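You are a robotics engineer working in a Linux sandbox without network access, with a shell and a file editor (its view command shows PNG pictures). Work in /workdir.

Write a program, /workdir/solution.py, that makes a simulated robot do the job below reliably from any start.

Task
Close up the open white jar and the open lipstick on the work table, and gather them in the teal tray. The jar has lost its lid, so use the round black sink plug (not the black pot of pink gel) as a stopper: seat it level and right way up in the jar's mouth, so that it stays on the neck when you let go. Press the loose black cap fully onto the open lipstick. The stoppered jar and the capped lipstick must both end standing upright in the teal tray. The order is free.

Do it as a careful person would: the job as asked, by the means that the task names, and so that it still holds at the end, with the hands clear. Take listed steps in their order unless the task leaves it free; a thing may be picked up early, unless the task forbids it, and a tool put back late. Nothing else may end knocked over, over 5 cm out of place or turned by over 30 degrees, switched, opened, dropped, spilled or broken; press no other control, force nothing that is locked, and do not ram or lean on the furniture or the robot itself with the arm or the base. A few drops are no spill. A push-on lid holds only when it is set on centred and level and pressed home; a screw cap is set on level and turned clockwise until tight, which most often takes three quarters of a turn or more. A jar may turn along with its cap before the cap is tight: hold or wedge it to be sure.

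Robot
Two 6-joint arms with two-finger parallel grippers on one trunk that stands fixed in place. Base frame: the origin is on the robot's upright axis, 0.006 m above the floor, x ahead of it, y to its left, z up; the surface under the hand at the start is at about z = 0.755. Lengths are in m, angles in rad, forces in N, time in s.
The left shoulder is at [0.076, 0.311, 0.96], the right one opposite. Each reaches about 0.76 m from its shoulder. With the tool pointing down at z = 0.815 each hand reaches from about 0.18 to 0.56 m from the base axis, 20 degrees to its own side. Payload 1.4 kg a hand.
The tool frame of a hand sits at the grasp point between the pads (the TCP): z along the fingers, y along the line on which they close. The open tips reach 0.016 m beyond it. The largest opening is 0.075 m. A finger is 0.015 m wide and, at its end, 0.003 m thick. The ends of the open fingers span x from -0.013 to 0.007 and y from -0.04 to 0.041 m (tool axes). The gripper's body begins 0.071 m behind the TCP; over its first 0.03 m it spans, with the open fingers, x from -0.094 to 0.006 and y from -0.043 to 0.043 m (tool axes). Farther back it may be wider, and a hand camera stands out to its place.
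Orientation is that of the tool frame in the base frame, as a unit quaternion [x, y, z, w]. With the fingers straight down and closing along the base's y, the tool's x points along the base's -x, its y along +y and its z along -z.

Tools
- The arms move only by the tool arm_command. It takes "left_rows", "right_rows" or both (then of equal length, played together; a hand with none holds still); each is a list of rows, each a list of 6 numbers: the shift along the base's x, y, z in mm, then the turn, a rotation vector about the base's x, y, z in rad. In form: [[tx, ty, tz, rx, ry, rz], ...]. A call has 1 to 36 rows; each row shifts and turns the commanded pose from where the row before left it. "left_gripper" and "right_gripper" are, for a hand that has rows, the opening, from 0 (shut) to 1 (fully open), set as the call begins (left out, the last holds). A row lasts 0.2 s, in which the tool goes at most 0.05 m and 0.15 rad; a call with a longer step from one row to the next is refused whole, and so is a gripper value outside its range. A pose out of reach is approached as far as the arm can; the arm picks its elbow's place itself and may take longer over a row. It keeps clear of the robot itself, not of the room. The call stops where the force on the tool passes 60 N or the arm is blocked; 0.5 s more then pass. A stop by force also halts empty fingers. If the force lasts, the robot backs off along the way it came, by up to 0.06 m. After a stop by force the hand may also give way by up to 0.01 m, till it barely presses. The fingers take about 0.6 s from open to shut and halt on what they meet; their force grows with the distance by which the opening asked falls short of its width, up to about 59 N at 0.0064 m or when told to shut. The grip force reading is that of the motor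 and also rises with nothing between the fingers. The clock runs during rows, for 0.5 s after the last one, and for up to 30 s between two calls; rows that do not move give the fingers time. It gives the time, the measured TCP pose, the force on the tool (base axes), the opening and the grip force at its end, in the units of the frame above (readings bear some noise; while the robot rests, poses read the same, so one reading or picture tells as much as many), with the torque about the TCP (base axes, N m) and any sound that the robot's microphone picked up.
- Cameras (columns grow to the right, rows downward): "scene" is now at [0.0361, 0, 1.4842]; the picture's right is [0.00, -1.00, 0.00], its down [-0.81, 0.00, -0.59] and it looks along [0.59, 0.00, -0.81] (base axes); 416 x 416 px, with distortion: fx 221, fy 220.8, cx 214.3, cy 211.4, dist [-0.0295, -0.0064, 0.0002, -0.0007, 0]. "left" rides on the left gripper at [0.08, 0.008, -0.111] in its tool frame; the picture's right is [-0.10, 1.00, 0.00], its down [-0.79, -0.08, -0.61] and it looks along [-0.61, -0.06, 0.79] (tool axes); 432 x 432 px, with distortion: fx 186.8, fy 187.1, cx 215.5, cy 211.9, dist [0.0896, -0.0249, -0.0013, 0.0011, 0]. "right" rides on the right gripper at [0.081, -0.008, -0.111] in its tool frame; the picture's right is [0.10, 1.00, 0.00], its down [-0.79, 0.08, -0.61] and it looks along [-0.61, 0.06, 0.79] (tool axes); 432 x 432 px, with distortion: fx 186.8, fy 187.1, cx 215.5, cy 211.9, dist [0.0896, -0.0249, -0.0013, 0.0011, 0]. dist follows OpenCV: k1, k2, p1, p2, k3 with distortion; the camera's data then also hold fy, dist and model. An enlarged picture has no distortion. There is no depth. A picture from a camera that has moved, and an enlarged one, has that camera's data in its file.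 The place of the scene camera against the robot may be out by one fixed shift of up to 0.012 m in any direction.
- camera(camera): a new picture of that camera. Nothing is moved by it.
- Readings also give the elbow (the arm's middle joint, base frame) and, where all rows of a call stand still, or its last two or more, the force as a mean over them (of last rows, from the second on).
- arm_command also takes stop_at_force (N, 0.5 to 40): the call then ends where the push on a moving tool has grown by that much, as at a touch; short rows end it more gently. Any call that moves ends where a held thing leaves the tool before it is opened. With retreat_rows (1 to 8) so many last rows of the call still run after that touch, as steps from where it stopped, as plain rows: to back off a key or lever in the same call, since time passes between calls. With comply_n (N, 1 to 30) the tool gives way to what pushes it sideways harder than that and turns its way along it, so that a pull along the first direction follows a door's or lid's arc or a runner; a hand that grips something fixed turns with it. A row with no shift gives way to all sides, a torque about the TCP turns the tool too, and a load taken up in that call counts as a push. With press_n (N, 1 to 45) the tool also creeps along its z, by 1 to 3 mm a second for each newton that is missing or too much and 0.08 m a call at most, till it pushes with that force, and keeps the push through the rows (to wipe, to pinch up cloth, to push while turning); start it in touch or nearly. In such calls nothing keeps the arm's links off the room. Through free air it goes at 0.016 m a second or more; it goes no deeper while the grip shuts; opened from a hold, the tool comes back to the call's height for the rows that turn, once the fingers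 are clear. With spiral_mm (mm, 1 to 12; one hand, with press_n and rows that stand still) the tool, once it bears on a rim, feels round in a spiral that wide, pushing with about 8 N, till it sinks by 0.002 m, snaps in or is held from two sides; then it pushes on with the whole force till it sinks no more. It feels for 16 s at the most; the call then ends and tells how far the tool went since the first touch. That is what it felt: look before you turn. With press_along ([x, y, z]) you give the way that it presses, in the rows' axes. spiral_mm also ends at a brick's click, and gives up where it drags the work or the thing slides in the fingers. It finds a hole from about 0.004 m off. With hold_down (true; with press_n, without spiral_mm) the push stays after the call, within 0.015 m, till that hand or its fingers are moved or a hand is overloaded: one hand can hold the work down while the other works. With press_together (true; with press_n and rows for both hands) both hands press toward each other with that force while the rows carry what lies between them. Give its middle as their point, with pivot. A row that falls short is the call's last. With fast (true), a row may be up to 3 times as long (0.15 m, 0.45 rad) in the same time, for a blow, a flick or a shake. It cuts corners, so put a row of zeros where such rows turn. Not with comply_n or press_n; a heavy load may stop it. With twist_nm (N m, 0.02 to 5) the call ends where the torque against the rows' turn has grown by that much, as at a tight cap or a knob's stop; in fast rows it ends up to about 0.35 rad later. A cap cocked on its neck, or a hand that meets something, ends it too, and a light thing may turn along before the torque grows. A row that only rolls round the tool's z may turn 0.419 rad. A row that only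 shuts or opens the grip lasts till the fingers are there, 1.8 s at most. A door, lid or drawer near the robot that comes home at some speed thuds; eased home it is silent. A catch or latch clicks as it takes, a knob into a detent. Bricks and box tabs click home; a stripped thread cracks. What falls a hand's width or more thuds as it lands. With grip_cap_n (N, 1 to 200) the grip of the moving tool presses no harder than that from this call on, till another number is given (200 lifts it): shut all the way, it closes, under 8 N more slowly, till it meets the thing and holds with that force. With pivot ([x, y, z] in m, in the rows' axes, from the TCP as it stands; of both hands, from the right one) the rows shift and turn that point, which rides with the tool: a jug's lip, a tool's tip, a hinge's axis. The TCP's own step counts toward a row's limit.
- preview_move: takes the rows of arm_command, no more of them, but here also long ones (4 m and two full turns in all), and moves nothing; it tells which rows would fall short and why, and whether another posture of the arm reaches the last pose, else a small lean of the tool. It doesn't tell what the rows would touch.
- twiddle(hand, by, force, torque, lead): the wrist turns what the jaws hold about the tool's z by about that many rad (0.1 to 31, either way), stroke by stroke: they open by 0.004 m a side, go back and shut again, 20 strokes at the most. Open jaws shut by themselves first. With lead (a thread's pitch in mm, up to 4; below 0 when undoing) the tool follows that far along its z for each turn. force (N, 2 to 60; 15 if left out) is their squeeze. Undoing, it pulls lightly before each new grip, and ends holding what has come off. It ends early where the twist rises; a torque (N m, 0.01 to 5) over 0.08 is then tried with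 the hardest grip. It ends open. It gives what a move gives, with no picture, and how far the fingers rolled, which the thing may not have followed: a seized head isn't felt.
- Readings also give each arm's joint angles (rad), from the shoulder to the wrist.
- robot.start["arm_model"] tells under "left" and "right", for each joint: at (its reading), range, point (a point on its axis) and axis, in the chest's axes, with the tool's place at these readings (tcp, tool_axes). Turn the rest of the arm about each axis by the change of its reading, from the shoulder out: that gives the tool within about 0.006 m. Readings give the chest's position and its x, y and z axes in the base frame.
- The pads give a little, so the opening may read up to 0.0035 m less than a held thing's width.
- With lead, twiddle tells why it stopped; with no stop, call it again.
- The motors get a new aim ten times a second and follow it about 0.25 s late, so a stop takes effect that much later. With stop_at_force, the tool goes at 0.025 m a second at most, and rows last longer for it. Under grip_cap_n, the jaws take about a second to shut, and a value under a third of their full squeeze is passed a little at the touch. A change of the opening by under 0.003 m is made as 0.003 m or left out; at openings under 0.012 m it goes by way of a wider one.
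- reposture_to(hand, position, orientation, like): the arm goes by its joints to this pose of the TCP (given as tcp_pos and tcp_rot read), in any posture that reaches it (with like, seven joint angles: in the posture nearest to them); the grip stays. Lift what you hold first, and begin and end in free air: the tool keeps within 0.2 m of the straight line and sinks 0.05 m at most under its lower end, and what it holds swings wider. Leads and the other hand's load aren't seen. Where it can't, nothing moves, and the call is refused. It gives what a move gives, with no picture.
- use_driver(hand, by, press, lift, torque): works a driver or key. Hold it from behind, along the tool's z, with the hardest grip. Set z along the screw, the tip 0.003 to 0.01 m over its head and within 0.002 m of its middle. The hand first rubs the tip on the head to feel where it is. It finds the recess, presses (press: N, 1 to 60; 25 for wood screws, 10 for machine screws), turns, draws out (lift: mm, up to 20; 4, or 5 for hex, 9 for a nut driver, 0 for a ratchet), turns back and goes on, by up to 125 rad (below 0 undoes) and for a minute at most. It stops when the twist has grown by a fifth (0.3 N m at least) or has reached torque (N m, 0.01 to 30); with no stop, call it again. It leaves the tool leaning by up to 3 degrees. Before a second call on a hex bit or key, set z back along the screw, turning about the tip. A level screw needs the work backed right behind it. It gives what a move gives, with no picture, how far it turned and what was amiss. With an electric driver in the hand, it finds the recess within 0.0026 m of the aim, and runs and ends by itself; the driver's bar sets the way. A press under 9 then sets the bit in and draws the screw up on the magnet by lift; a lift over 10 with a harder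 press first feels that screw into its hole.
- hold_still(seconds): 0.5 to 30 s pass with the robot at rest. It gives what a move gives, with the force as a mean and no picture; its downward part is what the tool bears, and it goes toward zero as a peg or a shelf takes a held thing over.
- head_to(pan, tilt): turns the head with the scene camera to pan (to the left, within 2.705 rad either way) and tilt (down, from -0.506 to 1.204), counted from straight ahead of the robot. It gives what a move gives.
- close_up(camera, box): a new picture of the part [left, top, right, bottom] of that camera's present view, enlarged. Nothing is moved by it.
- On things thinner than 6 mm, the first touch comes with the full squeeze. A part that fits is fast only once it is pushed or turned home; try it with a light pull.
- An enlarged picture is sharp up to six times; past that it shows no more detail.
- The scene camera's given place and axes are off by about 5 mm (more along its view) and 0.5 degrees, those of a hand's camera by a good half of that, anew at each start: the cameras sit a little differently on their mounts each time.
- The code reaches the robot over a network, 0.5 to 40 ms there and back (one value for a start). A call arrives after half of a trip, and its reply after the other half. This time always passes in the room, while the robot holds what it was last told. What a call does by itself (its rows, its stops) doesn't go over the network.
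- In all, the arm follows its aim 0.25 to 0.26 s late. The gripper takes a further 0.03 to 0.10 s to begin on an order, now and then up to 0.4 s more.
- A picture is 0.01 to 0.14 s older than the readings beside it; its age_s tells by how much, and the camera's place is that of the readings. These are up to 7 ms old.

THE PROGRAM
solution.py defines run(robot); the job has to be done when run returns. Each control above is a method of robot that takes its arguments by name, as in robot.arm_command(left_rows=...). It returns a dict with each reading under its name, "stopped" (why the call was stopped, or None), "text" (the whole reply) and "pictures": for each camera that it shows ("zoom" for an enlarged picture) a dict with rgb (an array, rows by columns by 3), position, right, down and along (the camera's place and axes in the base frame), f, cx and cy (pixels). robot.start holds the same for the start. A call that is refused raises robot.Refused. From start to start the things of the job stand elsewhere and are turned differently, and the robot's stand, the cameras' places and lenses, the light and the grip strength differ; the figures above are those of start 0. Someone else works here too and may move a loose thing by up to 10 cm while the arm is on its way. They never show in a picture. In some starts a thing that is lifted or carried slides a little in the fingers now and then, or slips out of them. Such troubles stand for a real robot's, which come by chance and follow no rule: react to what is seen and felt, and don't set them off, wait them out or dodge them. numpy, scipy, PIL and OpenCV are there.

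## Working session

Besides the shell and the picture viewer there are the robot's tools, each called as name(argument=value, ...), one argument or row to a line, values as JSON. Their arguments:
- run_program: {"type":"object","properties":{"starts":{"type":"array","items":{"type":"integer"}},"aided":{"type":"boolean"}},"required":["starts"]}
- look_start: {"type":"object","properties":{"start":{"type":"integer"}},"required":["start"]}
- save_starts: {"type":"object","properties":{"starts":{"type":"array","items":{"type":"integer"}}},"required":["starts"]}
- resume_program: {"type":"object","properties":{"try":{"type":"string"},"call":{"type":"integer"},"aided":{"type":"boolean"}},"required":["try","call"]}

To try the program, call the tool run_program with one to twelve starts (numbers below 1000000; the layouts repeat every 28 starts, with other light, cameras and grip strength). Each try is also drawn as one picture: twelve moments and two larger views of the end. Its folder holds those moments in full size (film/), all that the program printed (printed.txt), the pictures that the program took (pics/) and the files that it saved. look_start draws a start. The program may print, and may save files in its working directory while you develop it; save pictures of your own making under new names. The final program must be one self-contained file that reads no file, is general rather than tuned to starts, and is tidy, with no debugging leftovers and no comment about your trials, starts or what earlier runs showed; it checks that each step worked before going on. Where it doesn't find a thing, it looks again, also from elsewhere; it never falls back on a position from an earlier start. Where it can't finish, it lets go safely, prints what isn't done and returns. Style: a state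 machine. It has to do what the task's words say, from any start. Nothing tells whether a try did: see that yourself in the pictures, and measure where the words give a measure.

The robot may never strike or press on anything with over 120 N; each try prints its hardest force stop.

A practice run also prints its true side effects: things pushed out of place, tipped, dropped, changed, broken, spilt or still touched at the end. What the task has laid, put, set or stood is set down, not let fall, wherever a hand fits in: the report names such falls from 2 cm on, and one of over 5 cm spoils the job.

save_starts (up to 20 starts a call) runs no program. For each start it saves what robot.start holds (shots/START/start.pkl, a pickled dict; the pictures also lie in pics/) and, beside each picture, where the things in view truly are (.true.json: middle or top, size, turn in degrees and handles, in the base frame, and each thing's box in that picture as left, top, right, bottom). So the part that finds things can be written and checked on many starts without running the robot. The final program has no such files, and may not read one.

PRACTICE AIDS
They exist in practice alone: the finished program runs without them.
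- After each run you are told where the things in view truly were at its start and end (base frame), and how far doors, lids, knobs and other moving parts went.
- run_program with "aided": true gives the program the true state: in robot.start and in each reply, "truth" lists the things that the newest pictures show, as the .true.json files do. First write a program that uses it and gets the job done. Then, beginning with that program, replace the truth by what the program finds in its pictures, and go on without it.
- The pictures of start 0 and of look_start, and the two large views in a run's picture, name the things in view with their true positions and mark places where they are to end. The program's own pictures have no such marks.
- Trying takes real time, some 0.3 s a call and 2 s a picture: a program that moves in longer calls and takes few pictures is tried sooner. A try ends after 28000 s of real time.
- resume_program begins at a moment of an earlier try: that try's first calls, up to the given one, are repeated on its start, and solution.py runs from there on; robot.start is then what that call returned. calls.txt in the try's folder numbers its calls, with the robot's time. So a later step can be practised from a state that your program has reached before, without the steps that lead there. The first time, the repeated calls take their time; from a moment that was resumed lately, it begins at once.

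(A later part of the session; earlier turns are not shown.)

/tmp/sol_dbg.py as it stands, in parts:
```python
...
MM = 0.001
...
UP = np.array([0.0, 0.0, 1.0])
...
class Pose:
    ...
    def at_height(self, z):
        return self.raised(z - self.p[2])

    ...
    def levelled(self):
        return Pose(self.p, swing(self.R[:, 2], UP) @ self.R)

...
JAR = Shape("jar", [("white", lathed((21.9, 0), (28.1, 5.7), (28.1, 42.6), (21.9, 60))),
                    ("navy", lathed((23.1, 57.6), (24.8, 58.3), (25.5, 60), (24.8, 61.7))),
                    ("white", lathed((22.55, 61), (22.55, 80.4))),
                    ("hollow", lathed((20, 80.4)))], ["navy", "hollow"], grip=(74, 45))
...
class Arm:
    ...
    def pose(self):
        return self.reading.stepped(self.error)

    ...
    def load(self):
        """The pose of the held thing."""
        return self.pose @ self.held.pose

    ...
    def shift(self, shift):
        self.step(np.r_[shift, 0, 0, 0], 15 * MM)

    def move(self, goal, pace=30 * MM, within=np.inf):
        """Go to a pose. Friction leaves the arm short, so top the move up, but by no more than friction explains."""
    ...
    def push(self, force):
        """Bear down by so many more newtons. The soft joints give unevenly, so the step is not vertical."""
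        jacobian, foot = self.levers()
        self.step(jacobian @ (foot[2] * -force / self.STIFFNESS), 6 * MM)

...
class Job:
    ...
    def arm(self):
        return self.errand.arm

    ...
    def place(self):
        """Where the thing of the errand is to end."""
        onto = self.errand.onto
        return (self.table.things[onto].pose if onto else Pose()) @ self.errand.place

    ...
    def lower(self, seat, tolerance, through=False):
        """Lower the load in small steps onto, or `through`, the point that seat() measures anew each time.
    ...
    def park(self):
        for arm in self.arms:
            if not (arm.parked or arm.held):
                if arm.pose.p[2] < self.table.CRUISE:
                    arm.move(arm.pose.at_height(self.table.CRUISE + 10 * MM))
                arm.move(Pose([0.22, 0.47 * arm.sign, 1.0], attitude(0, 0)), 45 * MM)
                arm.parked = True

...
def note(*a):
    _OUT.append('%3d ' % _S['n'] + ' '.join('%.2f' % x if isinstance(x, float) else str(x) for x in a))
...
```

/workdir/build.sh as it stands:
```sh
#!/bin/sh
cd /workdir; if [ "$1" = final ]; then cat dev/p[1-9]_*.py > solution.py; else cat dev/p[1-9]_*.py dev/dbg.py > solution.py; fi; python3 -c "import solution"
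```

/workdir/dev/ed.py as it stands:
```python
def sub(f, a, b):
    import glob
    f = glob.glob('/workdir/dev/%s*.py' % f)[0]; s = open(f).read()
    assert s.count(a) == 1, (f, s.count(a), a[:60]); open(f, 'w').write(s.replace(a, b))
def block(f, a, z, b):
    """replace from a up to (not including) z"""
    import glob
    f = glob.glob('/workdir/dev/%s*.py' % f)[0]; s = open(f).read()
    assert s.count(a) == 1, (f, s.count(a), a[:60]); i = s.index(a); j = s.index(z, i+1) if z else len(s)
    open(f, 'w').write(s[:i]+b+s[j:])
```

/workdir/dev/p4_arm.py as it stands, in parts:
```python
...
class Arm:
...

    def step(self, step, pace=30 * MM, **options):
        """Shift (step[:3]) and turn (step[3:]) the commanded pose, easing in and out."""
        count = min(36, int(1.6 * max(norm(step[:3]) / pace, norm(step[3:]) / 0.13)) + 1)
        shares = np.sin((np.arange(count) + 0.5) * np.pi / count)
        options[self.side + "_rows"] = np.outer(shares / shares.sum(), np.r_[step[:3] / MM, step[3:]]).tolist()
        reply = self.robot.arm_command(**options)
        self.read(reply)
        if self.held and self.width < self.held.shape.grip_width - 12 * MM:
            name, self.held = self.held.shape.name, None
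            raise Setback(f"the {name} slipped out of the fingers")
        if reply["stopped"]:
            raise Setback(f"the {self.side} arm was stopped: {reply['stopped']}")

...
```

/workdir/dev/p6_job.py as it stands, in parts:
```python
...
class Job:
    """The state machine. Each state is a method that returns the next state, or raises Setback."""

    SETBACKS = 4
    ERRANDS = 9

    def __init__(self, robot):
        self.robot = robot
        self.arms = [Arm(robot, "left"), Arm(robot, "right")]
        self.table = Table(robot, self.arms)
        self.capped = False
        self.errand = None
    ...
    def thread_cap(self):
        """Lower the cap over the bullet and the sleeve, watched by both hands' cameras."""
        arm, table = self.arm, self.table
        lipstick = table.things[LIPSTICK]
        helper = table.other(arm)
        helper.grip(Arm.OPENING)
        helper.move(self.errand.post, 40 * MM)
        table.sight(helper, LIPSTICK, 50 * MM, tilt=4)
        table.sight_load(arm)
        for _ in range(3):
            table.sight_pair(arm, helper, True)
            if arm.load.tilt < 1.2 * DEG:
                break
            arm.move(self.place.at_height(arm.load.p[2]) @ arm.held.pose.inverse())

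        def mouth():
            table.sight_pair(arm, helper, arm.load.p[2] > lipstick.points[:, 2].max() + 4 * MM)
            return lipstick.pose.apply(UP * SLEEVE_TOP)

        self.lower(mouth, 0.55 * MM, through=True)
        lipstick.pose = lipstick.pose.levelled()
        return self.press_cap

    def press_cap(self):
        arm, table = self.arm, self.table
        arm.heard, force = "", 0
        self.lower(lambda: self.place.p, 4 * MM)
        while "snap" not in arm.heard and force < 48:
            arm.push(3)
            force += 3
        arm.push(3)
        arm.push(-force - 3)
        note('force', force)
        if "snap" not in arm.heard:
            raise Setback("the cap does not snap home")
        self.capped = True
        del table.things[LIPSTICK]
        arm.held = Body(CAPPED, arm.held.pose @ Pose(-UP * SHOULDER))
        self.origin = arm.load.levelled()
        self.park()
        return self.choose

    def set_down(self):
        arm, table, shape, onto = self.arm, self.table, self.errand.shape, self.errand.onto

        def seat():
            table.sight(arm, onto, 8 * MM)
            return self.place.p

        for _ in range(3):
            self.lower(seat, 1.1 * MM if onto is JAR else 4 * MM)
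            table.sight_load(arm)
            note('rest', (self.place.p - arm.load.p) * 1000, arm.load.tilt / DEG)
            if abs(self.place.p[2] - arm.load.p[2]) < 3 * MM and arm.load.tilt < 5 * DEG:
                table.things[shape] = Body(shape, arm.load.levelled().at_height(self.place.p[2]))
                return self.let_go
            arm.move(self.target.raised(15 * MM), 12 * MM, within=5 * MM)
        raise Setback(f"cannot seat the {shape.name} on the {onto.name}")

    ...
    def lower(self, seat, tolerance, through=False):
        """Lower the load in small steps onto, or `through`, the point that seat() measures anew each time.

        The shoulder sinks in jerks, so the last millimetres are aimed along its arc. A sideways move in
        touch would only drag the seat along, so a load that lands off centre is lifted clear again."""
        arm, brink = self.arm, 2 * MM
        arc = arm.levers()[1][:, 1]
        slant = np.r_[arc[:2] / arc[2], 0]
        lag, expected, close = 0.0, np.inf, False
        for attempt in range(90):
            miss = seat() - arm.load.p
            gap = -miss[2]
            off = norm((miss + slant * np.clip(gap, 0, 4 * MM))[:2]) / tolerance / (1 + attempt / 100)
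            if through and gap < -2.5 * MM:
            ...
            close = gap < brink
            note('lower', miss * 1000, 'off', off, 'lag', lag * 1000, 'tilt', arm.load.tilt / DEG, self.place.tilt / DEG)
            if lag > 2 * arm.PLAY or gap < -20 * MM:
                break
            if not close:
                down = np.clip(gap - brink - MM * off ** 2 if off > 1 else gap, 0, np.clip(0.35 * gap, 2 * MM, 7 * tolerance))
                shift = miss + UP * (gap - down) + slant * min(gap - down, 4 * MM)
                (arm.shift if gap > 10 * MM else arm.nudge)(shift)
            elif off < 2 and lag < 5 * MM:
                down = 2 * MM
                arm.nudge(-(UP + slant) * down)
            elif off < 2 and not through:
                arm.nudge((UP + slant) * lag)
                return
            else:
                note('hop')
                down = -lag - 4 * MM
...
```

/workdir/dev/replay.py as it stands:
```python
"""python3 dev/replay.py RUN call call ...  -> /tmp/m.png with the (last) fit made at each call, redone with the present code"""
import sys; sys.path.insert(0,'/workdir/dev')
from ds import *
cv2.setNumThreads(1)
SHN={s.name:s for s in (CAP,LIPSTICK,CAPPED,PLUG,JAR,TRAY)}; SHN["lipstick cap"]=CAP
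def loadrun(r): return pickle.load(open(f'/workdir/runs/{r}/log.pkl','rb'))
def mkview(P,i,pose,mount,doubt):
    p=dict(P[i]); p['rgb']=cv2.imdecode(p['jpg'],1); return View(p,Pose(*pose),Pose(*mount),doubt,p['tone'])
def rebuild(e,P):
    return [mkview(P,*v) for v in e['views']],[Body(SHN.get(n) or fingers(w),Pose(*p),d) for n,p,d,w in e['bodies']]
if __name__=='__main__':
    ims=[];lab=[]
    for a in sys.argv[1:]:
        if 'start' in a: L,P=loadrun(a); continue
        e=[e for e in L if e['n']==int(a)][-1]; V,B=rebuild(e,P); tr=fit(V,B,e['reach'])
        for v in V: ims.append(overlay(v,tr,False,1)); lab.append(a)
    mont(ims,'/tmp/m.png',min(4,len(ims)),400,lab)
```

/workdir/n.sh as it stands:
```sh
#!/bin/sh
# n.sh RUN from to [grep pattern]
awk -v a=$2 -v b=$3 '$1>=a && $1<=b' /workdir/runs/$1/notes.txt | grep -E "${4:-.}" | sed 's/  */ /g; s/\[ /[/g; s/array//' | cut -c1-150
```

```bash
cd /workdir && cat > /tmp/e.py <<'E'
import sys; sys.path.insert(0,'/workdir/dev')
from ed import *
sub('p4','''    def step(self, step, pace''','''    def hemmed_in(self, shift):
        """Whether the other arm would be in the way of this shift."""
        return "other arm" in self.robot.preview_move(**{self.side + "_rows": [[*(shift / MM), 0, 0, 0]]})["text"]

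    def step(self, step, pace''')
sub('p6','''        helper.move(self.errand.post, 40 * MM)
''','''        helper.move(self.errand.post, 40 * MM)
        for _ in range(6):
            if not arm.hemmed_in(-UP * 85 * MM):
                break
            helper.shift(np.array([0, 20 * MM * helper.sign, 0]))
''')
block('p6','''        arm.heard, force = "", 0''','''        if "snap" not in arm.heard:
            raise''','''        arm.heard, force = "", 0
        self.lower(lambda: self.place.p, 4 * MM)
        self.park()
        height = arm.pose.p[2]
        while "snap" not in arm.heard and force < 48:
            arm.push(3)
            force += 3
        note('force', force)
        arm.push(3)
        while force >= 0 and arm.pose.p[2] < height + 2 * MM:
            arm.push(-3)
            force -= 3
''')
sub('p6','''        self.origin = arm.load.levelled()
        self.park()
''','''        self.origin = arm.load.levelled().at_height(table.LEVEL)
''')
sub('p6','''1.1 * MM if onto is JAR else 4 * MM''','''0.8 * MM if onto is JAR else 4 * MM''')
sub('p6','''arm.load.p[2]) < 3 * MM and''','''arm.load.p[2]) < 5 * MM and''')
sub('p6','''arm, brink = self.arm, 2 * MM''','''arm, brink = self.arm, max(2 * MM, tolerance)''')
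sub('p6','''elif off < 2 and lag < 5 * MM:''','''elif off < 2 and lag < 4 * MM + 2 * max(gap, 0.5 * MM):''')
sub('p6','SETBACKS = 4','SETBACKS = 6')
E
python3 /tmp/e.py && ./build.sh
```

```text
(no output)
```

run_program(
  starts=[0,6,7,20,21,22,23,24,25,26],
  aided=true,
)

```text
start 0: the program ran to its end; ended at 222 s after 331 calls; force stops 0; side effects: none; picture: runs/026_start0/film.png
truly, at the start (base frame, m): lipstick middle [0.432, 0.224, 0.787], turned 86.0 degrees; nail remover jar middle [0.5, -0.078, 0.794], turned 0.0 degrees; teal sorting tray top [0.369, 0.026, 0.758], turned 73.0 degrees; plug middle [0.409, -0.215, 0.768], turned -96.0 degrees; sorting tray middle [0.369, 0.026, 0.764], turned 73.0 degrees; settled polish bottle middle [0.565, -0.15, 0.791], turned -95.0 degrees; settled polish bottle middle [0.561, -0.2, 0.791], turned -95.0 degrees; settled polish bottle middle [0.569, -0.101, 0.791], turned -95.0 degrees; filled resin mould middle [0.586, -0.012, 0.761], turned 93.0 degrees; lipstick cap middle [0.44, 0.17, 0.776], turned 85.0 degrees; badge blank middle [0.561, -0.336, 0.758], turned -95.0 degrees; remover tin lid middle [0.662, -0.188, 0.779], turned to -0.0 degrees (shut 0.0, open 105.0); polish remover tin middle [0.663, -0.188, 0.764], turned -95.0 degrees; used tip bar middle [0.576, 0.11, 0.763], turned 91.0 degrees; electric nail file switch middle [0.671, -0.038, 0.783], slid to 0.0 (shut 0.0, open 0.012); badge blank middle [0.555, -0.41, 0.758], turned -95.0 degrees
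truly, at the end (base frame, m): lipstick middle [0.381, 0.065, 0.791], turned 57.0 degrees; nail remover jar middle [0.362, 0.002, 0.798], turned 65.0 degrees; teal sorting tray top [0.369, 0.026, 0.758], turned 73.0 degrees; plug middle [0.361, 0.001, 0.852], turned -51.0 degrees; silver ring middle [0.547, -0.51, 0.758], turned 85.0 degrees; silver bangle middle [0.541, -0.585, 0.76], turned 85.0 degrees; badge blank middle [0.555, -0.41, 0.758], turned -95.0 degrees; steel cuff middle [0.535, -0.66, 0.764], turned 85.0 degrees; badge blank middle [0.561, -0.336, 0.758], turned -95.0 degrees
truly, parts that move: remover tin lid turns from 0 (shut) to 105 (open) degrees: -0 at the start, -0 to -0 on the way, -0 at the end; electric nail file switch slides from 0 (shut) to 12 (open) mm: 0 at the start, 0 to 0 on the way, 0 at the end
[208] approach: the jar is not where it was
[331] done
cpu 19 {'lip': (381, 65, 791, 57, 0), 'jar': (362, 2, 798, 65, 0), 'plug': (361, 1, 852, -51, 0), 'tray': (369, 26, 764, 73, 0), 'cap': (381, 65, 811, 57, 0)}

start 6: the program ran to its end; ended at 197 s after 292 calls; force stops 0; side effects: none; picture: runs/026_start6/film.png
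truly, at the start (base frame, m): lipstick middle [0.384, 0.107, 0.801], turned 134.0 degrees; nail remover jar middle [0.478, -0.063, 0.808], turned -66.0 degrees; teal sorting tray top [0.336, -0.026, 0.771], turned -95.0 degrees; plug middle [0.406, -0.201, 0.782], turned 78.0 degrees; lipstick cap middle [0.454, 0.159, 0.79], turned 83.0 degrees; sorting tray middle [0.336, -0.026, 0.778], turned -95.0 degrees; used tip bar middle [0.588, 0.092, 0.777], turned 89.0 degrees; bare tip bar middle [0.601, 0.207, 0.777], turned 83.0 degrees; settled polish bottle middle [0.566, -0.167, 0.805], turned -97.0 degrees; settled polish bottle middle [0.572, -0.117, 0.805], turned -97.0 degrees; settled polish bottle middle [0.56, -0.217, 0.805], turned -97.0 degrees; used tip bar middle [0.632, 0.087, 0.777], turned 92.0 degrees; filled resin mould middle [0.593, -0.029, 0.775], turned 91.0 degrees; bare tip bar middle [0.646, 0.201, 0.777], turned 86.0 degrees; painted tip bar middle [0.615, 0.321, 0.777], turned 77.0 degrees; badge blank middle [0.563, -0.277, 0.772], turned -97.0 degrees
truly, at the end (base frame, m): lipstick middle [0.337, 0.016, 0.805], turned 130.0 degrees; nail remover jar middle [0.336, -0.049, 0.812], turned -58.0 degrees; teal sorting tray top [0.336, -0.026, 0.771], turned -95.0 degrees; plug middle [0.335, -0.049, 0.866], turned 104.0 degrees; badge blank middle [0.545, -0.426, 0.772], turned -97.0 degrees; silver bangle middle [0.524, -0.6, 0.774], turned 83.0 degrees; badge blank middle [0.554, -0.352, 0.772], turned -97.0 degrees; steel cuff middle [0.516, -0.674, 0.778], turned 83.0 degrees
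truly, parts that move: electric nail file switch slides from 0 (shut) to 12 (open) mm: 0 at the start, 0 to 0 on the way, 0 at the end; remover tin lid turns from 0 (shut) to 105 (open) degrees: -0 at the start, -0 to -0 on the way, -0 at the end
[292] done
cpu 15 {'lip': (337, 16, 805, 130, 0), 'jar': (336, -49, 812, -58, 0), 'plug': (335, -49, 866, 104, 0), 'tray': (336, -26, 778, -95, 0), 'cap': (337, 16, 824, 40, 0)}

start 7: the program ran to its end; ended at 204 s after 289 calls; force stops 0; side effects: none; picture: runs/026_start7/film.png
truly, at the start (base frame, m): lipstick middle [0.39, 0.167, 0.79], turned 145.0 degrees; nail remover jar middle [0.526, -0.107, 0.797], turned -90.0 degrees; teal sorting tray top [0.39, 0.007, 0.76], turned 96.0 degrees; plug middle [0.411, -0.204, 0.77], turned 16.0 degrees; sorting tray middle [0.39, 0.007, 0.767], turned 96.0 degrees; painted tip bar middle [0.556, 0.365, 0.766], turned 88.0 degrees; lipstick cap middle [0.43, 0.175, 0.779], turned 94.0 degrees; settled polish bottle middle [0.602, -0.123, 0.794], turned -86.0 degrees; settled polish bottle middle [0.606, -0.173, 0.794], turned -86.0 degrees; settled polish bottle middle [0.598, -0.073, 0.794], turned -86.0 degrees; painted tip bar middle [0.601, 0.368, 0.766], turned 91.0 degrees; bare tip bar middle [0.564, 0.25, 0.766], turned 94.0 degrees; badge blank middle [0.62, -0.232, 0.761], turned -86.0 degrees; filled resin mould middle [0.602, 0.017, 0.764], turned 102.0 degrees; badge blank middle [0.625, -0.307, 0.761], turned -86.0 degrees
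truly, at the end (base frame, m): lipstick middle [0.389, 0.047, 0.794], turned 139.0 degrees; nail remover jar middle [0.397, -0.017, 0.801], turned -82.0 degrees; teal sorting tray top [0.39, 0.007, 0.76], turned 96.0 degrees; plug middle [0.395, -0.018, 0.854], turned 36.0 degrees; painted tip bar middle [0.556, 0.365, 0.766], turned 88.0 degrees
truly, parts that move: electric nail file switch slides from 0 (shut) to 12 (open) mm: 0 at the start, 0 to 0 on the way, 0 at the end; remover tin lid turns from 0 (shut) to 105 (open) degrees: -0 at the start, -0 to -0 on the way, -0 at the end
[289] done
cpu 15 {'lip': (389, 47, 794, 139, 0), 'jar': (397, -17, 801, -82, 0), 'plug': (395, -18, 854, 36, 0), 'tray': (390, 7, 767, 96, 0), 'cap': (389, 47, 813, 50, 0)}

start 20: the program ran to its end; ended at 230 s after 390 calls; force stops 0; side effects: none; picture: runs/026_start20/film.png
truly, at the start (base frame, m): lipstick middle [0.504, 0.071, 0.802], turned -115.0 degrees; nail remover jar middle [0.483, -0.018, 0.809], turned -52.0 degrees; teal sorting tray top [0.373, 0.001, 0.773], turned 88.0 degrees; plug middle [0.383, -0.203, 0.783], turned 58.0 degrees; lipstick cap middle [0.449, 0.178, 0.791], turned 88.0 degrees; sorting tray middle [0.373, 0.001, 0.779], turned 88.0 degrees; settled polish bottle middle [0.589, -0.136, 0.806], turned -92.0 degrees; settled polish bottle middle [0.591, -0.087, 0.806], turned -92.0 degrees; settled polish bottle middle [0.587, -0.186, 0.806], turned -92.0 degrees; used tip bar middle [0.587, 0.124, 0.778], turned 94.0 degrees; bare tip bar middle [0.591, 0.239, 0.778], turned 88.0 degrees; badge blank middle [0.595, -0.247, 0.773], turned -92.0 degrees; filled resin mould middle [0.604, 0.003, 0.776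], turned 96.0 degrees; used tip bar middle [0.632, 0.122, 0.778], turned 97.0 degrees; badge blank middle [0.593, -0.322, 0.773], turned -92.0 degrees; bare tip bar middle [0.636, 0.237, 0.778], turned 91.0 degrees
truly, at the end (base frame, m): lipstick middle [0.375, 0.043, 0.806], turned -137.0 degrees; nail remover jar middle [0.375, -0.023, 0.813], turned -38.0 degrees; teal sorting tray top [0.373, 0.001, 0.773], turned 88.0 degrees; plug middle [0.374, -0.023, 0.867], turned 86.0 degrees; silver ring middle [0.587, -0.497, 0.773], turned 88.0 degrees; badge blank middle [0.59, -0.397, 0.773], turned -92.0 degrees
truly, parts that move: remover tin lid turns from 0 (shut) to 105 (open) degrees: -0 at the start, -0 to -0 on the way, -0 at the end; electric nail file switch slides from 0 (shut) to 12 (open) mm: 0 at the start, 0 to 0 on the way, 0 at the end
[390] done
cpu 19 {'lip': (375, 43, 806, -137, 0), 'jar': (375, -23, 813, -38, 0), 'plug': (374, -23, 867, 86, 0), 'tray': (373, 1, 779, 88, 0), 'cap': (375, 43, 826, 42, 0)}

start 21: the program ran to its end; ended at 220 s after 322 calls; force stops 0; side effects: none; picture: runs/026_start21/film.png
truly, at the start (base frame, m): lipstick middle [0.407, 0.295, 0.788], turned -179.0 degrees; nail remover jar middle [0.514, -0.073, 0.795], turned 160.0 degrees; teal sorting tray top [0.357, 0.102, 0.758], turned 130.0 degrees; plug middle [0.395, -0.111, 0.768], turned 129.0 degrees; lipstick cap middle [0.421, 0.242, 0.777], turned 95.0 degrees; sorting tray middle [0.357, 0.102, 0.765], turned 130.0 degrees; bare tip bar middle [0.555, 0.318, 0.764], turned 95.0 degrees; used tip bar middle [0.565, 0.203, 0.764], turned 101.0 degrees; settled polish bottle middle [0.592, -0.005, 0.792],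 turned -85.0 degrees; settled polish bottle middle [0.596, -0.055, 0.792], turned -85.0 degrees; settled polish bottle middle [0.6, -0.105, 0.792], turned -85.0 degrees; bare tip bar middle [0.6, 0.321, 0.764], turned 98.0 degrees; used tip bar middle [0.61, 0.207, 0.764], turned 104.0 degrees; painted tip bar middle [0.546, 0.432, 0.764], turned 89.0 degrees; filled resin mould middle [0.595, 0.085, 0.762], turned 103.0 degrees; badge blank middle [0.615, -0.164, 0.759], turned -85.0 degrees
truly, at the end (base frame, m): lipstick middle [0.328, 0.134, 0.792], turned 145.0 degrees; nail remover jar middle [0.375, 0.084, 0.799], turned -155.0 degrees; teal sorting tray top [0.357, 0.102, 0.758], turned 130.0 degrees; plug middle [0.375, 0.083, 0.852], turned 155.0 degrees; lipstick cap middle [0.328, 0.134, 0.811], turned 53.0 degrees; painted tip bar middle [0.546, 0.432, 0.764], turned 89.0 degrees; bare tip bar middle [0.555, 0.318, 0.764], turned 95.0 degrees; painted tip bar middle [0.591, 0.436, 0.764], turned 92.0 degrees
truly, parts that move: electric nail file switch slides from 0 (shut) to 12 (open) mm: 0 at the start, 0 to 0 on the way, 0 at the end; remover tin lid turns from 0 (shut) to 105 (open) degrees: -0 at the start, -0 to -0 on the way, -0 at the end
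[322] done
cpu 16 {'lip': (328, 134, 792, 145, 0), 'jar': (375, 84, 799, -155, 0), 'plug': (375, 83, 852, 155, 0), 'tray': (357, 102, 765, 130, 0), 'cap': (328, 134, 811, 53, 0)}

start 22: the program ran to its end; ended at 196 s after 274 calls; force stops 0; side effects: none; picture: runs/026_start22/film.png
truly, at the start (base frame, m): lipstick middle [0.487, 0.112, 0.802], turned -93.0 degrees; nail remover jar middle [0.464, -0.044, 0.809], turned -26.0 degrees; teal sorting tray top [0.341, 0.011, 0.772], turned -110.0 degrees; plug middle [0.414, -0.24, 0.782], turned -90.0 degrees; sorting tray middle [0.341, 0.011, 0.779], turned -110.0 degrees; settled polish bottle middle [0.563, -0.165, 0.806], turned -95.0 degrees; settled polish bottle middle [0.559, -0.215, 0.806], turned -95.0 degrees; settled polish bottle middle [0.567, -0.115, 0.806], turned -95.0 degrees; badge blank middle [0.564, -0.276, 0.773], turned -95.0 degrees; filled resin mould middle [0.585, -0.027, 0.776], turned 93.0 degrees; lipstick cap middle [0.439, 0.156, 0.791], turned 85.0 degrees; badge blank middle [0.558, -0.35, 0.773], turned -95.0 degrees; painted tip bar middle [0.593, 0.324, 0.778], turned 79.0 degrees; remover tin lid middle [0.659, -0.203, 0.793], turned to -0.0 degrees (shut 0.0, open 105.0); polish remover tin middle [0.66, -0.203, 0.779], turned -95.0 degrees; used tip bar middle [0.574, 0.095, 0.778], turned 91.0 degrees
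truly, at the end (base frame, m): lipstick middle [0.357, 0.051, 0.806], turned -125.0 degrees; nail remover jar middle [0.333, -0.012, 0.813], turned -13.0 degrees; teal sorting tray top [0.341, 0.011, 0.772], turned -110.0 degrees; plug middle [0.332, -0.013, 0.866], turned -100.0 degrees; silver ring middle [0.544, -0.525, 0.773], turned 85.0 degrees; badge blank middle [0.552, -0.425, 0.773], turned -95.0 degrees; silver bangle middle [0.538, -0.6, 0.775], turned 85.0 degrees; badge blank middle [0.558, -0.35, 0.773], turned -95.0 degrees
truly, parts that move: remover tin lid turns from 0 (shut) to 105 (open) degrees: -0 at the start, -0 to -0 on the way, -0 at the end; electric nail file switch slides from 0 (shut) to 12 (open) mm: 0 at the start, 0 to 0 on the way, 0 at the end
[209] approach: the plug is not where it was
[274] done
cpu 16 {'lip': (357, 51, 806, -125, 0), 'jar': (333, -12, 813, -13, 0), 'plug': (332, -13, 866, -100, 0), 'tray': (341, 11, 779, -110, 0), 'cap': (357, 51, 825, 55, 0)}

start 23: the program ran to its end; ended at 216 s after 343 calls; force stops 0; side effects: none; picture: runs/026_start23/film.png
truly, at the start (base frame, m): lipstick middle [0.4, 0.121, 0.785], turned -83.0 degrees; nail remover jar middle [0.399, -0.148, 0.792], turned -7.0 degrees; teal sorting tray top [0.366, -0.021, 0.755], turned -8.0 degrees; plug middle [0.339, -0.24, 0.765], turned -87.0 degrees; lipstick cap middle [0.447, 0.138, 0.774], turned 89.0 degrees; sorting tray middle [0.366, -0.021, 0.762], turned -8.0 degrees; used tip bar middle [0.587, 0.086, 0.761], turned 95.0 degrees; bare tip bar middle [0.588, 0.201, 0.761], turned 89.0 degrees; settled polish bottle middle [0.593, -0.174, 0.789], turned -91.0 degrees; settled polish bottle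 middle [0.594, -0.124, 0.789], turned -91.0 degrees; settled polish bottle middle [0.593, -0.224, 0.789], turned -91.0 degrees; used tip bar middle [0.632, 0.085, 0.761], turned 98.0 degrees; filled resin mould middle [0.605, -0.034, 0.759], turned 97.0 degrees; bare tip bar middle [0.633, 0.2, 0.761], turned 92.0 degrees; painted tip bar middle [0.59, 0.316, 0.761], turned 83.0 degrees; badge blank middle [0.602, -0.284, 0.756], turned -91.0 degrees
truly, at the end (base frame, m): lipstick middle [0.324, -0.016, 0.789], turned -144.0 degrees; nail remover jar middle [0.397, -0.021, 0.796], turned 16.0 degrees; teal sorting tray top [0.366, -0.021, 0.755], turned -8.0 degrees; plug middle [0.396, -0.022, 0.849], turned -64.0 degrees
truly, parts that move: electric nail file switch slides from 0 (shut) to 12 (open) mm: 0 at the start, 0 to 0 on the way, 0 at the end; remover tin lid turns from 0 (shut) to 105 (open) degrees: -0 at the start, -0 to -0 on the way, -0 at the end
[343] done
cpu 16 {'lip': (324, -16, 789, -144, 0), 'jar': (397, -21, 796, 16, 0), 'plug': (396, -22, 849, -64, 0), 'tray': (366, -21, 762, -8, 0), 'cap': (324, -16, 808, 36, 0)}

start 24: the program ran to its end; ended at 188 s after 258 calls; force stops 0; side effects: none; picture: runs/026_start24/film.png
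truly, at the start (base frame, m): lipstick middle [0.46, 0.201, 0.791], turned 149.0 degrees; nail remover jar middle [0.481, 0.005, 0.798], turned 110.0 degrees; teal sorting tray top [0.317, 0.061, 0.762], turned 158.0 degrees; plug middle [0.354, -0.154, 0.772], turned -21.0 degrees; sorting tray middle [0.317, 0.061, 0.768], turned 158.0 degrees; settled polish bottle middle [0.557, -0.017, 0.795], turned -85.0 degrees; settled polish bottle middle [0.561, -0.067, 0.795], turned -85.0 degrees; settled polish bottle middle [0.565, -0.117, 0.795], turned -85.0 degrees; lipstick cap middle [0.385, 0.229, 0.78], turned 95.0 degrees; filled resin mould middle [0.559, 0.073, 0.765], turned 103.0 degrees; painted tip bar middle [0.509, 0.42, 0.767], turned 89.0 degrees; badge blank middle [0.58, -0.176, 0.762], turned -85.0 degrees; used tip bar middle [0.529, 0.191, 0.767], turned 101.0 degrees; painted tip bar middle [0.554, 0.424, 0.767], turned 92.0 degrees; badge blank middle [0.587, -0.251, 0.762], turned -85.0 degrees; bare tip bar middle [0.519, 0.305, 0.767], turned 95.0 degrees
truly, at the end (base frame, m): lipstick middle [0.277, 0.078, 0.795], turned 126.0 degrees; nail remover jar middle [0.345, 0.056, 0.802], turned 117.0 degrees; teal sorting tray top [0.317, 0.061, 0.762], turned 158.0 degrees; plug middle [0.344, 0.055, 0.856], turned 2.0 degrees; painted tip bar middle [0.509, 0.42, 0.767], turned 89.0 degrees; painted tip bar middle [0.554, 0.424, 0.767], turned 92.0 degrees; bare tip bar middle [0.519, 0.305, 0.767], turned 95.0 degrees
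truly, parts that move: electric nail file switch slides from 0 (shut) to 12 (open) mm: 0 at the start, 0 to 0 on the way, 0 at the end; remover tin lid turns from 0 (shut) to 105 (open) degrees: -0 at the start, -0 to -0 on the way, -0 at the end
[258] done
cpu 15 {'lip': (277, 78, 795, 126, 0), 'jar': (345, 56, 802, 117, 0), 'plug': (344, 55, 856, 2, 0), 'tray': (317, 61, 768, 158, 0), 'cap': (277, 78, 815, 38, 0)}

start 25: the program ran to its end; ended at 301 s after 516 calls; force stops 0; side effects: none; picture: runs/026_start25/film.png
truly, at the start (base frame, m): lipstick middle [0.44, 0.139, 0.787], turned 2.0 degrees; nail remover jar middle [0.506, -0.12, 0.794], turned 112.0 degrees; teal sorting tray top [0.367, -0.05, 0.758], turned -92.0 degrees; plug middle [0.445, -0.227, 0.768], turned 95.0 degrees; lipstick cap middle [0.485, 0.105, 0.776], turned 84.0 degrees; sorting tray middle [0.367, -0.05, 0.764], turned -92.0 degrees; settled polish bottle middle [0.598, -0.268, 0.791], turned -96.0 degrees; settled polish bottle middle [0.603, -0.218, 0.791], turned -96.0 degrees; settled polish bottle middle [0.608, -0.168, 0.791], turned -96.0 degrees; badge blank middle [0.602, -0.329, 0.758], turned -96.0 degrees; used tip bar middle [0.619, 0.041, 0.763], turned 90.0 degrees; bare tip bar middle [0.63, 0.156, 0.763], turned 84.0 degrees; filled resin mould middle [0.627, -0.08, 0.761], turned 92.0 degrees; badge blank middle [0.594, -0.403, 0.758], turned -96.0 degrees; painted tip bar middle [0.642, 0.27, 0.763], turned 78.0 degrees; used tip bar middle [0.664, 0.037, 0.763], turned 93.0 degrees
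truly, at the end (base frame, m): lipstick middle [0.37, -0.007, 0.791], turned -42.0 degrees; nail remover jar middle [0.37, -0.074, 0.798], turned 118.0 degrees; teal sorting tray top [0.368, -0.05, 0.758], turned -92.0 degrees; plug middle [0.37, -0.075, 0.852], turned 120.0 degrees; badge blank middle [0.587, -0.478, 0.758], turned -96.0 degrees; silver ring middle [0.576, -0.577, 0.758], turned 84.0 degrees; badge blank middle [0.594, -0.403, 0.758], turned -96.0 degrees
truly, parts that move: remover tin lid turns from 0 (shut) to 105 (open) degrees: -0 at the start, -0 to -0 on the way, -0 at the end; electric nail file switch slides from 0 (shut) to 12 (open) mm: 0 at the start, 0 to 0 on the way, 0 at the end
[516] done
cpu 24 {'lip': (370, -7, 791, -42, 0), 'jar': (370, -74, 798, 118, 0), 'plug': (370, -75, 852, 120, 0), 'tray': (368, -50, 764, -92, 0), 'cap': (370, -7, 811, 42, 0)}

start 26: the program ran to its end; ended at 199 s after 325 calls; force stops 0; side effects: none; picture: runs/026_start26/film.png
truly, at the start (base frame, m): lipstick middle [0.405, 0.26, 0.79], turned 95.0 degrees; nail remover jar middle [0.518, 0.025, 0.797], turned -175.0 degrees; teal sorting tray top [0.378, 0.044, 0.761], turned 119.0 degrees; plug middle [0.389, -0.096, 0.771], turned 167.0 degrees; sorting tray middle [0.378, 0.044, 0.767], turned 119.0 degrees; lipstick cap middle [0.426, 0.207, 0.779], turned 94.0 degrees; used tip bar middle [0.569, 0.166, 0.766], turned 100.0 degrees; settled polish bottle middle [0.591, -0.043, 0.794], turned -86.0 degrees; bare tip bar middle [0.562, 0.281, 0.766], turned 94.0 degrees; settled polish bottle middle [0.595, -0.093, 0.794], turned -86.0 degrees; settled polish bottle middle [0.598, -0.143, 0.794], turned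 -86.0 degrees; filled resin mould middle [0.596, 0.048, 0.764], turned 102.0 degrees; used tip bar middle [0.614, 0.169, 0.766], turned 103.0 degrees; bare tip bar middle [0.606, 0.284, 0.766], turned 97.0 degrees; painted tip bar middle [0.554, 0.396, 0.766], turned 88.0 degrees; badge blank middle [0.611, -0.202, 0.761], turned -86.0 degrees
truly, at the end (base frame, m): lipstick middle [0.358, 0.082, 0.794], turned 43.0 degrees; nail remover jar middle [0.393, 0.027, 0.801], turned -145.0 degrees; teal sorting tray top [0.378, 0.044, 0.761], turned 119.0 degrees; plug middle [0.393, 0.027, 0.855], turned -179.0 degrees; painted tip bar middle [0.554, 0.396, 0.766], turned 88.0 degrees; painted tip bar middle [0.599, 0.398, 0.766], turned 91.0 degrees
truly, parts that move: electric nail file switch slides from 0 (shut) to 12 (open) mm: 0 at the start, 0 to 0 on the way, 0 at the end; remover tin lid turns from 0 (shut) to 105 (open) degrees: -0 at the start, -0 to -0 on the way, -0 at the end
[325] done
cpu 17 {'lip': (358, 82, 794, 43, 0), 'jar': (393, 27, 801, -145, 0), 'plug': (393, 27, 855, -179, 0), 'tray': (378, 44, 767, 119, 0), 'cap': (358, 82, 814, 43, 0)}
```

```bash
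cd /workdir; python3 dev/sum.py 026; for s in 0 6 7; do grep -E ' load ' runs/026_start$s/notes.txt | sed 's/  */ /g' | awk '{printf "%s:%s w%s %s %s %s %s %s; ", $1,$3,$7,$9,$10,$11,$12,$13} END {print ""}'; done
```

```text
0 L(4,96) thr@145 hops0 F6 L(97,100) R(82,41) R(56,51) R(61,55) hops0 tilt4 | 208:sigh jar 0.00/0.11; 214:conf jar 0.00/0.13
6 L(37,50) thr@126 hops1 F12 L(49,99) R(79,31) R(61,38) hops0 tilt4 | 270:sigh jar 0.57/0.92; 197:sigh jar 0.58/0.92
7 L(19,70) 39:cap d6/1° thr@117 hops1 F24 L(63,98) R(69,24) R(61,35) 256:plug d5/1° hops0 tilt3 | 39:load cap 0.49/0.65; 26:sigh cap 0.59/0.57
20 L(65,25) thr@214 hops2 F24 L(23,74) R(55,33) R(61,40) hops0 tilt2 | 303:load jar 0.47/0.96; 369:sigh jar 0.54/0.89
21 L(2,93) thr@138 hops2 F30 L(96,99) R(84,22) R(61,36) hops0 tilt5 | 219:sigh jar 0.33/0.79; 217:sigh jar 0.37/0.83
22 L(28,74) thr@94 hops0 F9 L(76,100) R(65,43) R(61,50) R(61,50) hops0 tilt2 | 217:conf plug 0.11/0.07; 209:sigh plug 0.19/0.20
23 L(23,71) thr@178 hops4 F9 L(69,90) R(53,32) R(61,47) hops0 tilt6 | 249:sigh jar 0.40/0.95; 292:conf capped 0.46/0.85
24 L(46,97) thr@92 hops0 F12 L(98,100) R(79,21) R(61,37) hops0 tilt3 | 171:load jar 0.36/0.82; 199:load jar 0.34/0.91
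25 L(18,94) thr@323 hops7 F48 L(86,95) R(77,34) R(61,41) hops0 tilt14 | 495:sigh jar 0.32/0.87; 493:sigh jar 0.44/0.89
26 L(8,96) thr@156 hops2 F0 L(94,98) R(68,21) R(25,33) hops0 tilt6 | 231:load jar 0.29/0.57; 224:sigh jar 0.29/0.60
32:cap w20.00 [-1.4 -2.1 -1. 0.4 -3.5; 35:cap w18.90 [ 0.7 0.1 -1.2 -0.2; 42:cap w18.90 [-0.5 -0. 0.7 -0. -1.; 163:capped w18.90 [ 0.6 -0.1 -0.9 0.3; 166:capped w18.90 [ 0.1 0.1 -0.6 -0.3; 191:capped w18.90 [-0.7 -0.2 2.1 0.4 0.5; 241:jar w44.80 [ 0.5 -0. -0. 0.1; 244:jar w44.80 [-0. -0. 0.5 0.1 0.1; 269:jar w44.80 [-0.1 0. -0.1 0. -0.1; 295:plug w19.20 [ 0.1 0.6 0.5 -0.2; 298:plug w19.20 [ 0. 0. -0. 0.; 322:plug w19.20 [ 0. 0. -0.1 0.; 
30:cap w19.00 [-2.3 0.8 1.5 0. -2.5; 33:cap w19.00 [ 0.1 0. -0.7 -0.; 40:cap w19.00 [ 0. 0. -0.4 -0.; 149:capped w19.00 [ 0.2 0.1 0.4 -0.3; 152:capped w19.00 [ 0. 0. -0.2 0.; 175:capped w19.00 [-0.1 -0.2 -0. 0.4 -0.3; 201:jar w44.80 [-0.1 0.3 -0.5 -0.7 0.1; 204:jar w44.70 [-0.2 -0. 0.1 0. -0.1; 232:jar w44.70 [ 0.2 0. -0.1 -0.; 257:plug w19.60 [-0.1 -0.3 0.2 -0. 0.2; 260:plug w19.60 [-0. 0. 0.1 -0. 0.1; 284:plug w19.60 [ 0.2 -0. -0.1 0.; 
39:cap w19.50 [ 4.1 -1.5 -4.1 1.1; 42:cap w19.50 [ 0.3 -0.1 -0.6 0.3; 49:cap w19.50 [ 0. 0.1 -0.1 -0.1; 147:capped w19.00 [ 0.6 0.8 0.2 -1.2; 150:capped w19.00 [-0. 0. 0. 0. -0.1; 177:capped w19.00 [-0. 0.2 -0.1 -0.4 -0.2; 201:jar w45.00 [-0.4 -0.1 -0.5 0.1 -0.; 204:jar w45.00 [-0. -0. -0.1 0. -0.; 230:jar w45.00 [ 0.1 -0. 0.1 0.1; 253:plug w19.20 [-0.4 1.1 0.4 -0.1 0.1; 256:plug w19.20 [ 1.7 -0.1 4.4 0.2; 281:plug w19.20 [-0.1 0. 0.1 0. -0.1; 
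```

```bash
cd /workdir && ./n.sh 026_start25 0 60 'ERR|post|sight|load|pair|calib' | cut -c1-130 | head -24;  ./n.sh 026_start25 300 375 'lower|hop|true|HEARD|PRINT|force|==' | cut -c1-110
```

```text
 13 ERRAND cap left [(-6, 22, 18), (2, 22, 94)]
 13 post [424.9 -10.9 910. ] 85
 16 calib finger m0.33 s0.86 [81.2 9. -117.4]
 18 sight left cap m0.90 s0.79 err [-21.3 30.1 2.7 -1.1 -1.5 6.8] d [-21.3 30.1 2.7 -1.1 -1.5 6.8]
 20 sight left cap m0.91 s0.67 err [-14.8 30.4 6.2 -1.3 -1.4 3.4] d [6.5 0.4 3.4 -0.1 0.1 -3.4]
 23 sight left cap m0.86 s0.68 err [-6. 26.6 0.6 -1.1 -1.5 2.3] d [8.8 -3.8 -5.6 0.1 -0. -1.1]
 28 sight left cap m0.79 s0.71 err [-8.9 29. -1.3 -1. -1.5 -1. ] d [-2.8 2.3 -1.9 0.1 0. -3.3]
 32 sight left cap m0.85 s0.68 err [-7.1 26.8 0.2 -0.9 -1.5 -0.4] d [1.8 -2.2 1.5 0.1 -0. 0.5]
 37 sight left cap m0.71 s0.72 err [-9.6 26.9 -0.8 -0.8 -1.5 0.5] d [-2.5 0.1 -1. 0.1 -0. 1. ]
 44 load cap m0.96 s0.88 w 19.20 d [-0.7 -0.1 -0.2 -0.3 -1.4 0.2] tilt 0.89
 47 load cap m0.96 s0.93 w 19.20 d [0.1 0. -0.5 0. -1.3 0. ] tilt 1.78
 48 sight left open l m0.83 s0.99 err [-6. 22.9 -0.8 2. 5.7 4.6] d [3.6 -4. -0. 2.8 7.2 4.1]
 53 sight right open l m0.78 s0.96 err [-4.1 1.4 4.3 2.3 1.2 -3.3] d [-4.1 1.4 4.3 2.3 1.2 -3.3]
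 54 load cap m0.96 s0.92 w 19.20 d [0.2 -0. -0.8 0.2 -0.9 0.2] tilt 1.17
 56 pair open l m0.85 s0.94 cap m0.91 s0.96 d [-0.2 -0.1 -0.5 -0.6 -3.4 0.3]
 59 pair open l m0.82 s0.91 cap m0.89 s1.00 d [0.3 -0.1 -0.8 1. -0.9 0.1]
301 lower [0.7 0.4 -0.7] off 0.97 lag 5.15 tilt 9.08 1.14
304 lower [0.6 0.7 -0.7] off 1.00 lag 7.10 tilt 9.06 1.69
304 hop
305 true lip 412 145 787 y13 t0 | cap 414 144 833 y92 t11
306 true lip 413 145 787 y13 t0 | cap 418 143 830 y93 t10
308 lower [-2.8 0.8 -7.9] off 1.89 lag 0.00 tilt 9.82 0.72
309 true cap 417 143 829 y93 t10
311 lower [-1.3 0.5 -6.1] off 0.41 lag 0.49 tilt 10.15 1.68
312 true cap 416 144 826 y92 t10
314 lower [-0.1 -0.3 -3.7] off 1.00 lag 0.27 tilt 10.55 0.70
315 true cap 416 144 825 y92 t10
317 lower [-0.1 -0.3 -3.1] off 0.93 lag 1.65 tilt 10.55 0.71
318 true cap 416 144 824 y92 t10
320 lower [-0.5 -0.2 -1.3] off 0.35 lag 0.00 tilt 10.55 0.85
321 true lip 412 145 787 y13 t0 | cap 415 144 820 y92 t11
322 true lip 411 145 787 y13 t0 | cap 415 144 819 y92 t11
323 == thread_cap over 138.60
323 lower [-0.6 -0.9 -13.6] off 0.47 lag 0.00 tilt 11.11 0.00
324 true lip 411 145 788 y12 t2 | cap 415 144 815 y92 t11
324 lower [0.1 0.2 -8.7] off 0.44 lag 0.00 tilt 11.47 0.00
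325 true lip 414 145 788 y12 t3 | cap 417 143 811 y92 t11
325 lower [-2.9 1.3 -5.8] off 0.35 lag 0.09 tilt 11.01 0.00
326 true lip 414 144 788 y12 t3 | cap 418 143 810 y92 t11
326 lower [-3. 1.5 -4.6] off 0.41 lag 0.99 tilt 10.86 0.00
327 true lip 412 146 788 y9 t5 | cap 415 144 809 y92 t11
327 lower [0.1 0. -2.1] off 0.23 lag 0.00 tilt 11.78 0.00
328 true cap 416 144 809 y92 t11
328 lower [-0.2 0. -2.1] off 0.18 lag 1.98 tilt 11.62 0.00
329 lower [-0.4 0.1 -2. ] off 0.11 lag 3.88 tilt 11.62 0.00
330 true lip 412 145 788 y9 t5 | cap 416 144 809 y92 t12
330 lower [-0.2 0.5 -1.7] off 0.10 lag 5.53 tilt 12.00 0.00
331 lower [-0.6 0.3 -1.7] off 0.02 lag 7.51 tilt 11.88 0.00
332 true lip 412 145 788 y9 t6
333 true lip 412 146 788 y9 t6
335 true lip 412 146 788 y9 t5 | cap 415 144 809 y92 t12
336 true lip 411 146 788 y9 t5 | cap 415 145 809 y92 t12
339 true lip 412 146 788 y10 t5
341 true cap 415 144 809 y92 t13
342 true cap 416 144 809 y92 t13
343 true lip 413 146 788 y10 t6
344 true cap 417 144 809 y92 t13
345 true lip 414 145 789 y11 t8 | cap 418 144 808 y92 t13
346 true lip 414 145 789 y11 t10 | cap 419 144 808 y92 t13
347 true lip 415 146 789 y11 t11
348 true lip 415 145 789 y11 t11 | cap 420 144 808 y92 t14
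349 true lip 415 145 789 y10 t12
349 force 48
351 true lip 415 145 789 y9 t12 | cap 420 143 808 y92 t14
351 HEARD snap STOP None 0.02 0.07
352 true lip 415 144 789 y9 t13 | cap 419 142 808 y92 t14
354 true lip 414 144 789 y9 t13 | cap 418 143 808 y92 t14
355 true lip 414 145 789 y9 t12 | cap 418 143 808 y92 t13
357 true lip 413 145 789 y9 t12 | cap 417 143 808 y92 t13
360 true lip 412 145 789 y9 t12 | cap 416 143 808 y92 t13
361 true cap 416 144 808 y92 t13
362 true cap 416 144 808 y92 t12
363 true lip 412 146 789 y9 t11 | cap 415 144 808 y92 t12
365 true lip 411 146 789 y9 t11
367 == press_cap over 186.20
368 true lip 403 149 802 y10 t14 | cap 408 147 821 y92 t14
370 true lip 404 148 830 y10 t14 | cap 409 146 849 y92 t14
371 true lip 372 4 830 y-40 t2 | cap 373 5 849 y44 t2
374 true lip 367 -9 832 y-42 t1 | cap 367 -9 851 y42 t1
374 == carry over 193.20
375 true lip 367 -10 832 y-42 t1 | cap 367 -10 851 y42 t1
375 lower [0.1 1.5 -40.8] off 0.27 lag 0.00 tilt 0.65 0.00
```

```bash
cd /workdir && ./n.sh 026_start25 60 215 'lower|hop|true lip' | sed 's/lower//; s/true//' | cut -c1-70 | awk '{printf "%s%s", $0, (NR%2?"  ||  ":"\n")}'; export OMP_NUM_THREADS=1; python3 dev/replay.py 026_start25 18 20 23 28 32 37 026_start7 26 39
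```

```text
 64  [1. -0.5 -47. ] off 3.88 lag 0.00 tilt 0.69 0.00  ||   67  [0.8 -0.3 -44.1] off 3.42 lag 0.93 tilt 0.75 0.00
 70  [0.5 -0.1 -40.6] off 2.78 lag 1.32 tilt 0.90 0.00  ||   73  [-2.9 1.1 -37.7] off 3.59 lag 2.19 tilt 1.90 0.00
 76  [-4.5 1.9 -35.8] off 6.69 lag 4.16 tilt 2.15 0.00  ||   79  [1.7 -0.7 -30.2] off 5.03 lag 0.00 tilt 1.20 0.00
 82  [1.2 -0.3 -30.3] off 3.89 lag 3.05 tilt 0.90 0.00  ||   85  [-0.4 0.3 -27.2] off 0.91 lag 3.72 tilt 0.67 0.00
 88  [-2. 1. -24.5] off 2.03 lag 4.88 tilt 0.45 0.00  ||   91  [-4.4 2. -23.2] off 6.34 lag 7.41 tilt 0.90 0.20
 94  [-0.6 -0.2 -17.7] off 1.24 lag 1.93 tilt 0.35 0.16  ||   97  [-1.5 0.2 -15.4] off 0.92 lag 3.47 tilt 0.43 0.47
100  [-1.6 0.1 -13.4] off 1.16 lag 5.40 tilt 0.44 0.24  ||  103  [-2.6 0.7 -11.9] off 2.70 lag 7.68 tilt 0.72 0.13
106  [-0.4 -0.2 -8.3] off 1.33 lag 6.67 tilt 0.42 0.17  ||  109  [-1.7 0.4 -5.8] off 1.21 lag 7.09 tilt 0.45 0.47
112  [0. -0.6 -3. ] off 1.89 lag 6.29 tilt 0.10 0.25  ||  115  [-0.8 -0.9 -0.9] off 1.71 lag 0.00 tilt 0.06 0.69
118  [-2. 0. -1.3] off 2.55 lag 2.43 tilt 0.12 0.20  ||  118 hop
119  lip 435 140 787 y2 t0 | cap 434 141 828 y94 t2  ||  120  lip 437 140 787 y2 t0 | cap 440 139 829 y94 t0
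122  [-4.1 0.6 -6.1] off 4.83 lag 0.00 tilt 0.33 0.34  ||  125  [0.8 -1.1 -3.8] off 3.43 lag 0.00 tilt 1.29 0.14
128  [-1. -0.9 -3.4] off 1.86 lag 0.00 tilt 0.99 0.23  ||  131  [-1. -0.8 -3.3] off 1.73 lag 0.00 tilt 0.89 0.38
134  [-0.4 0.3 -3.3] off 0.56 lag 0.03 tilt 0.90 0.34  ||  137  [-0.4 0.3 -3.4] off 0.60 lag 2.06 tilt 0.91 0.27
140  [-1. 0.6 -3.5] off 0.34 lag 4.14 tilt 0.90 0.27  ||  143  [-2.4 1.4 -3.4] off 2.72 lag 6.10 tilt 0.63 0.28
146  [-1.3 0.9 -2.3] off 1.45 lag 5.01 tilt 0.85 0.49  ||  149  [-1.3 1. -2.4] off 1.44 lag 5.04 tilt 0.87 0.34
152  [0.8 0.1 -0.9] off 1.36 lag 0.00 tilt 1.38 0.33  ||  153  lip 436 140 787 y2 t0 | cap 434 140 823 y93 t2
155  [0.8 -0.2 -0.1] off 1.23 lag 1.17 tilt 1.82 0.36  ||  158  [0.8 -0.1 0.1] off 1.17 lag 3.00 tilt 1.84 0.69
161  [0.8 -0.1 0.2] off 1.16 lag 4.95 tilt 1.98 0.70  ||  164  [0.8 -0. 0.2] off 1.09 lag 6.89 tilt 2.02 0.85
164 hop  ||  165  lip 428 141 787 y4 t0 | cap 428 142 829 y93 t4
166  lip 430 141 788 y5 t2 | cap 434 140 828 y93 t3  ||  168  [-3.9 1.2 -5.4] off 4.18 lag 0.00 tilt 2.67 1.72
169  lip 430 141 787 y4 t0 | cap 430 141 827 y93 t3  ||  171  [-0.5 -0.4 -4.2] off 1.25 lag 0.00 tilt 3.49 0.82
174  [-0.5 -0.4 -4.3] off 1.27 lag 0.69 tilt 3.53 0.75  ||  177  [-0.2 0.1 -4.1] off 1.05 lag 1.21 tilt 3.56 0.75
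180  [0.4 -0.2 -2.2] off 1.37 lag 0.27 tilt 3.95 0.73  ||  183  [-2.1 0.8 -2.1] off 2.20 lag 0.23 tilt 3.35 0.65
186  [-2.2 0.8 -2.1] off 2.30 lag 0.26 tilt 3.45 0.56  ||  189  [-1.5 0.5 -1.5] off 1.51 lag 0.00 tilt 3.42 0.60
192  [0.7 -0.3 -1.5] off 1.45 lag 1.91 tilt 4.03 0.49  ||  195  [0.9 -0.5 -0.9] off 1.58 lag 3.34 tilt 4.15 0.46
198  [0.8 -0.4 -0.2] off 1.18 lag 4.62 tilt 4.27 0.64  ||  199  lip 430 141 787 y5 t0
201  [0.8 -0.3 -0.2] off 1.12 lag 6.61 tilt 4.28 0.69  ||  201 hop
202  lip 423 143 787 y7 t0 | cap 423 144 829 y93 t6  ||  203  lip 424 143 787 y7 t0 | cap 428 142 828 y93 t5
205  [-2.8 0.5 -5.3] off 2.36 lag 0.00 tilt 5.05 0.98  ||  208  [-1.9 1. -5.4] off 1.38 lag 0.06 tilt 5.16 0.59
211  [0.7 0.2 -4.8] off 2.04 lag 0.99 tilt 5.76 1.10  ||  214  [-0.8 0.6 -4.8] off 0.30 lag 0.96 tilt 5.40 0.75
```

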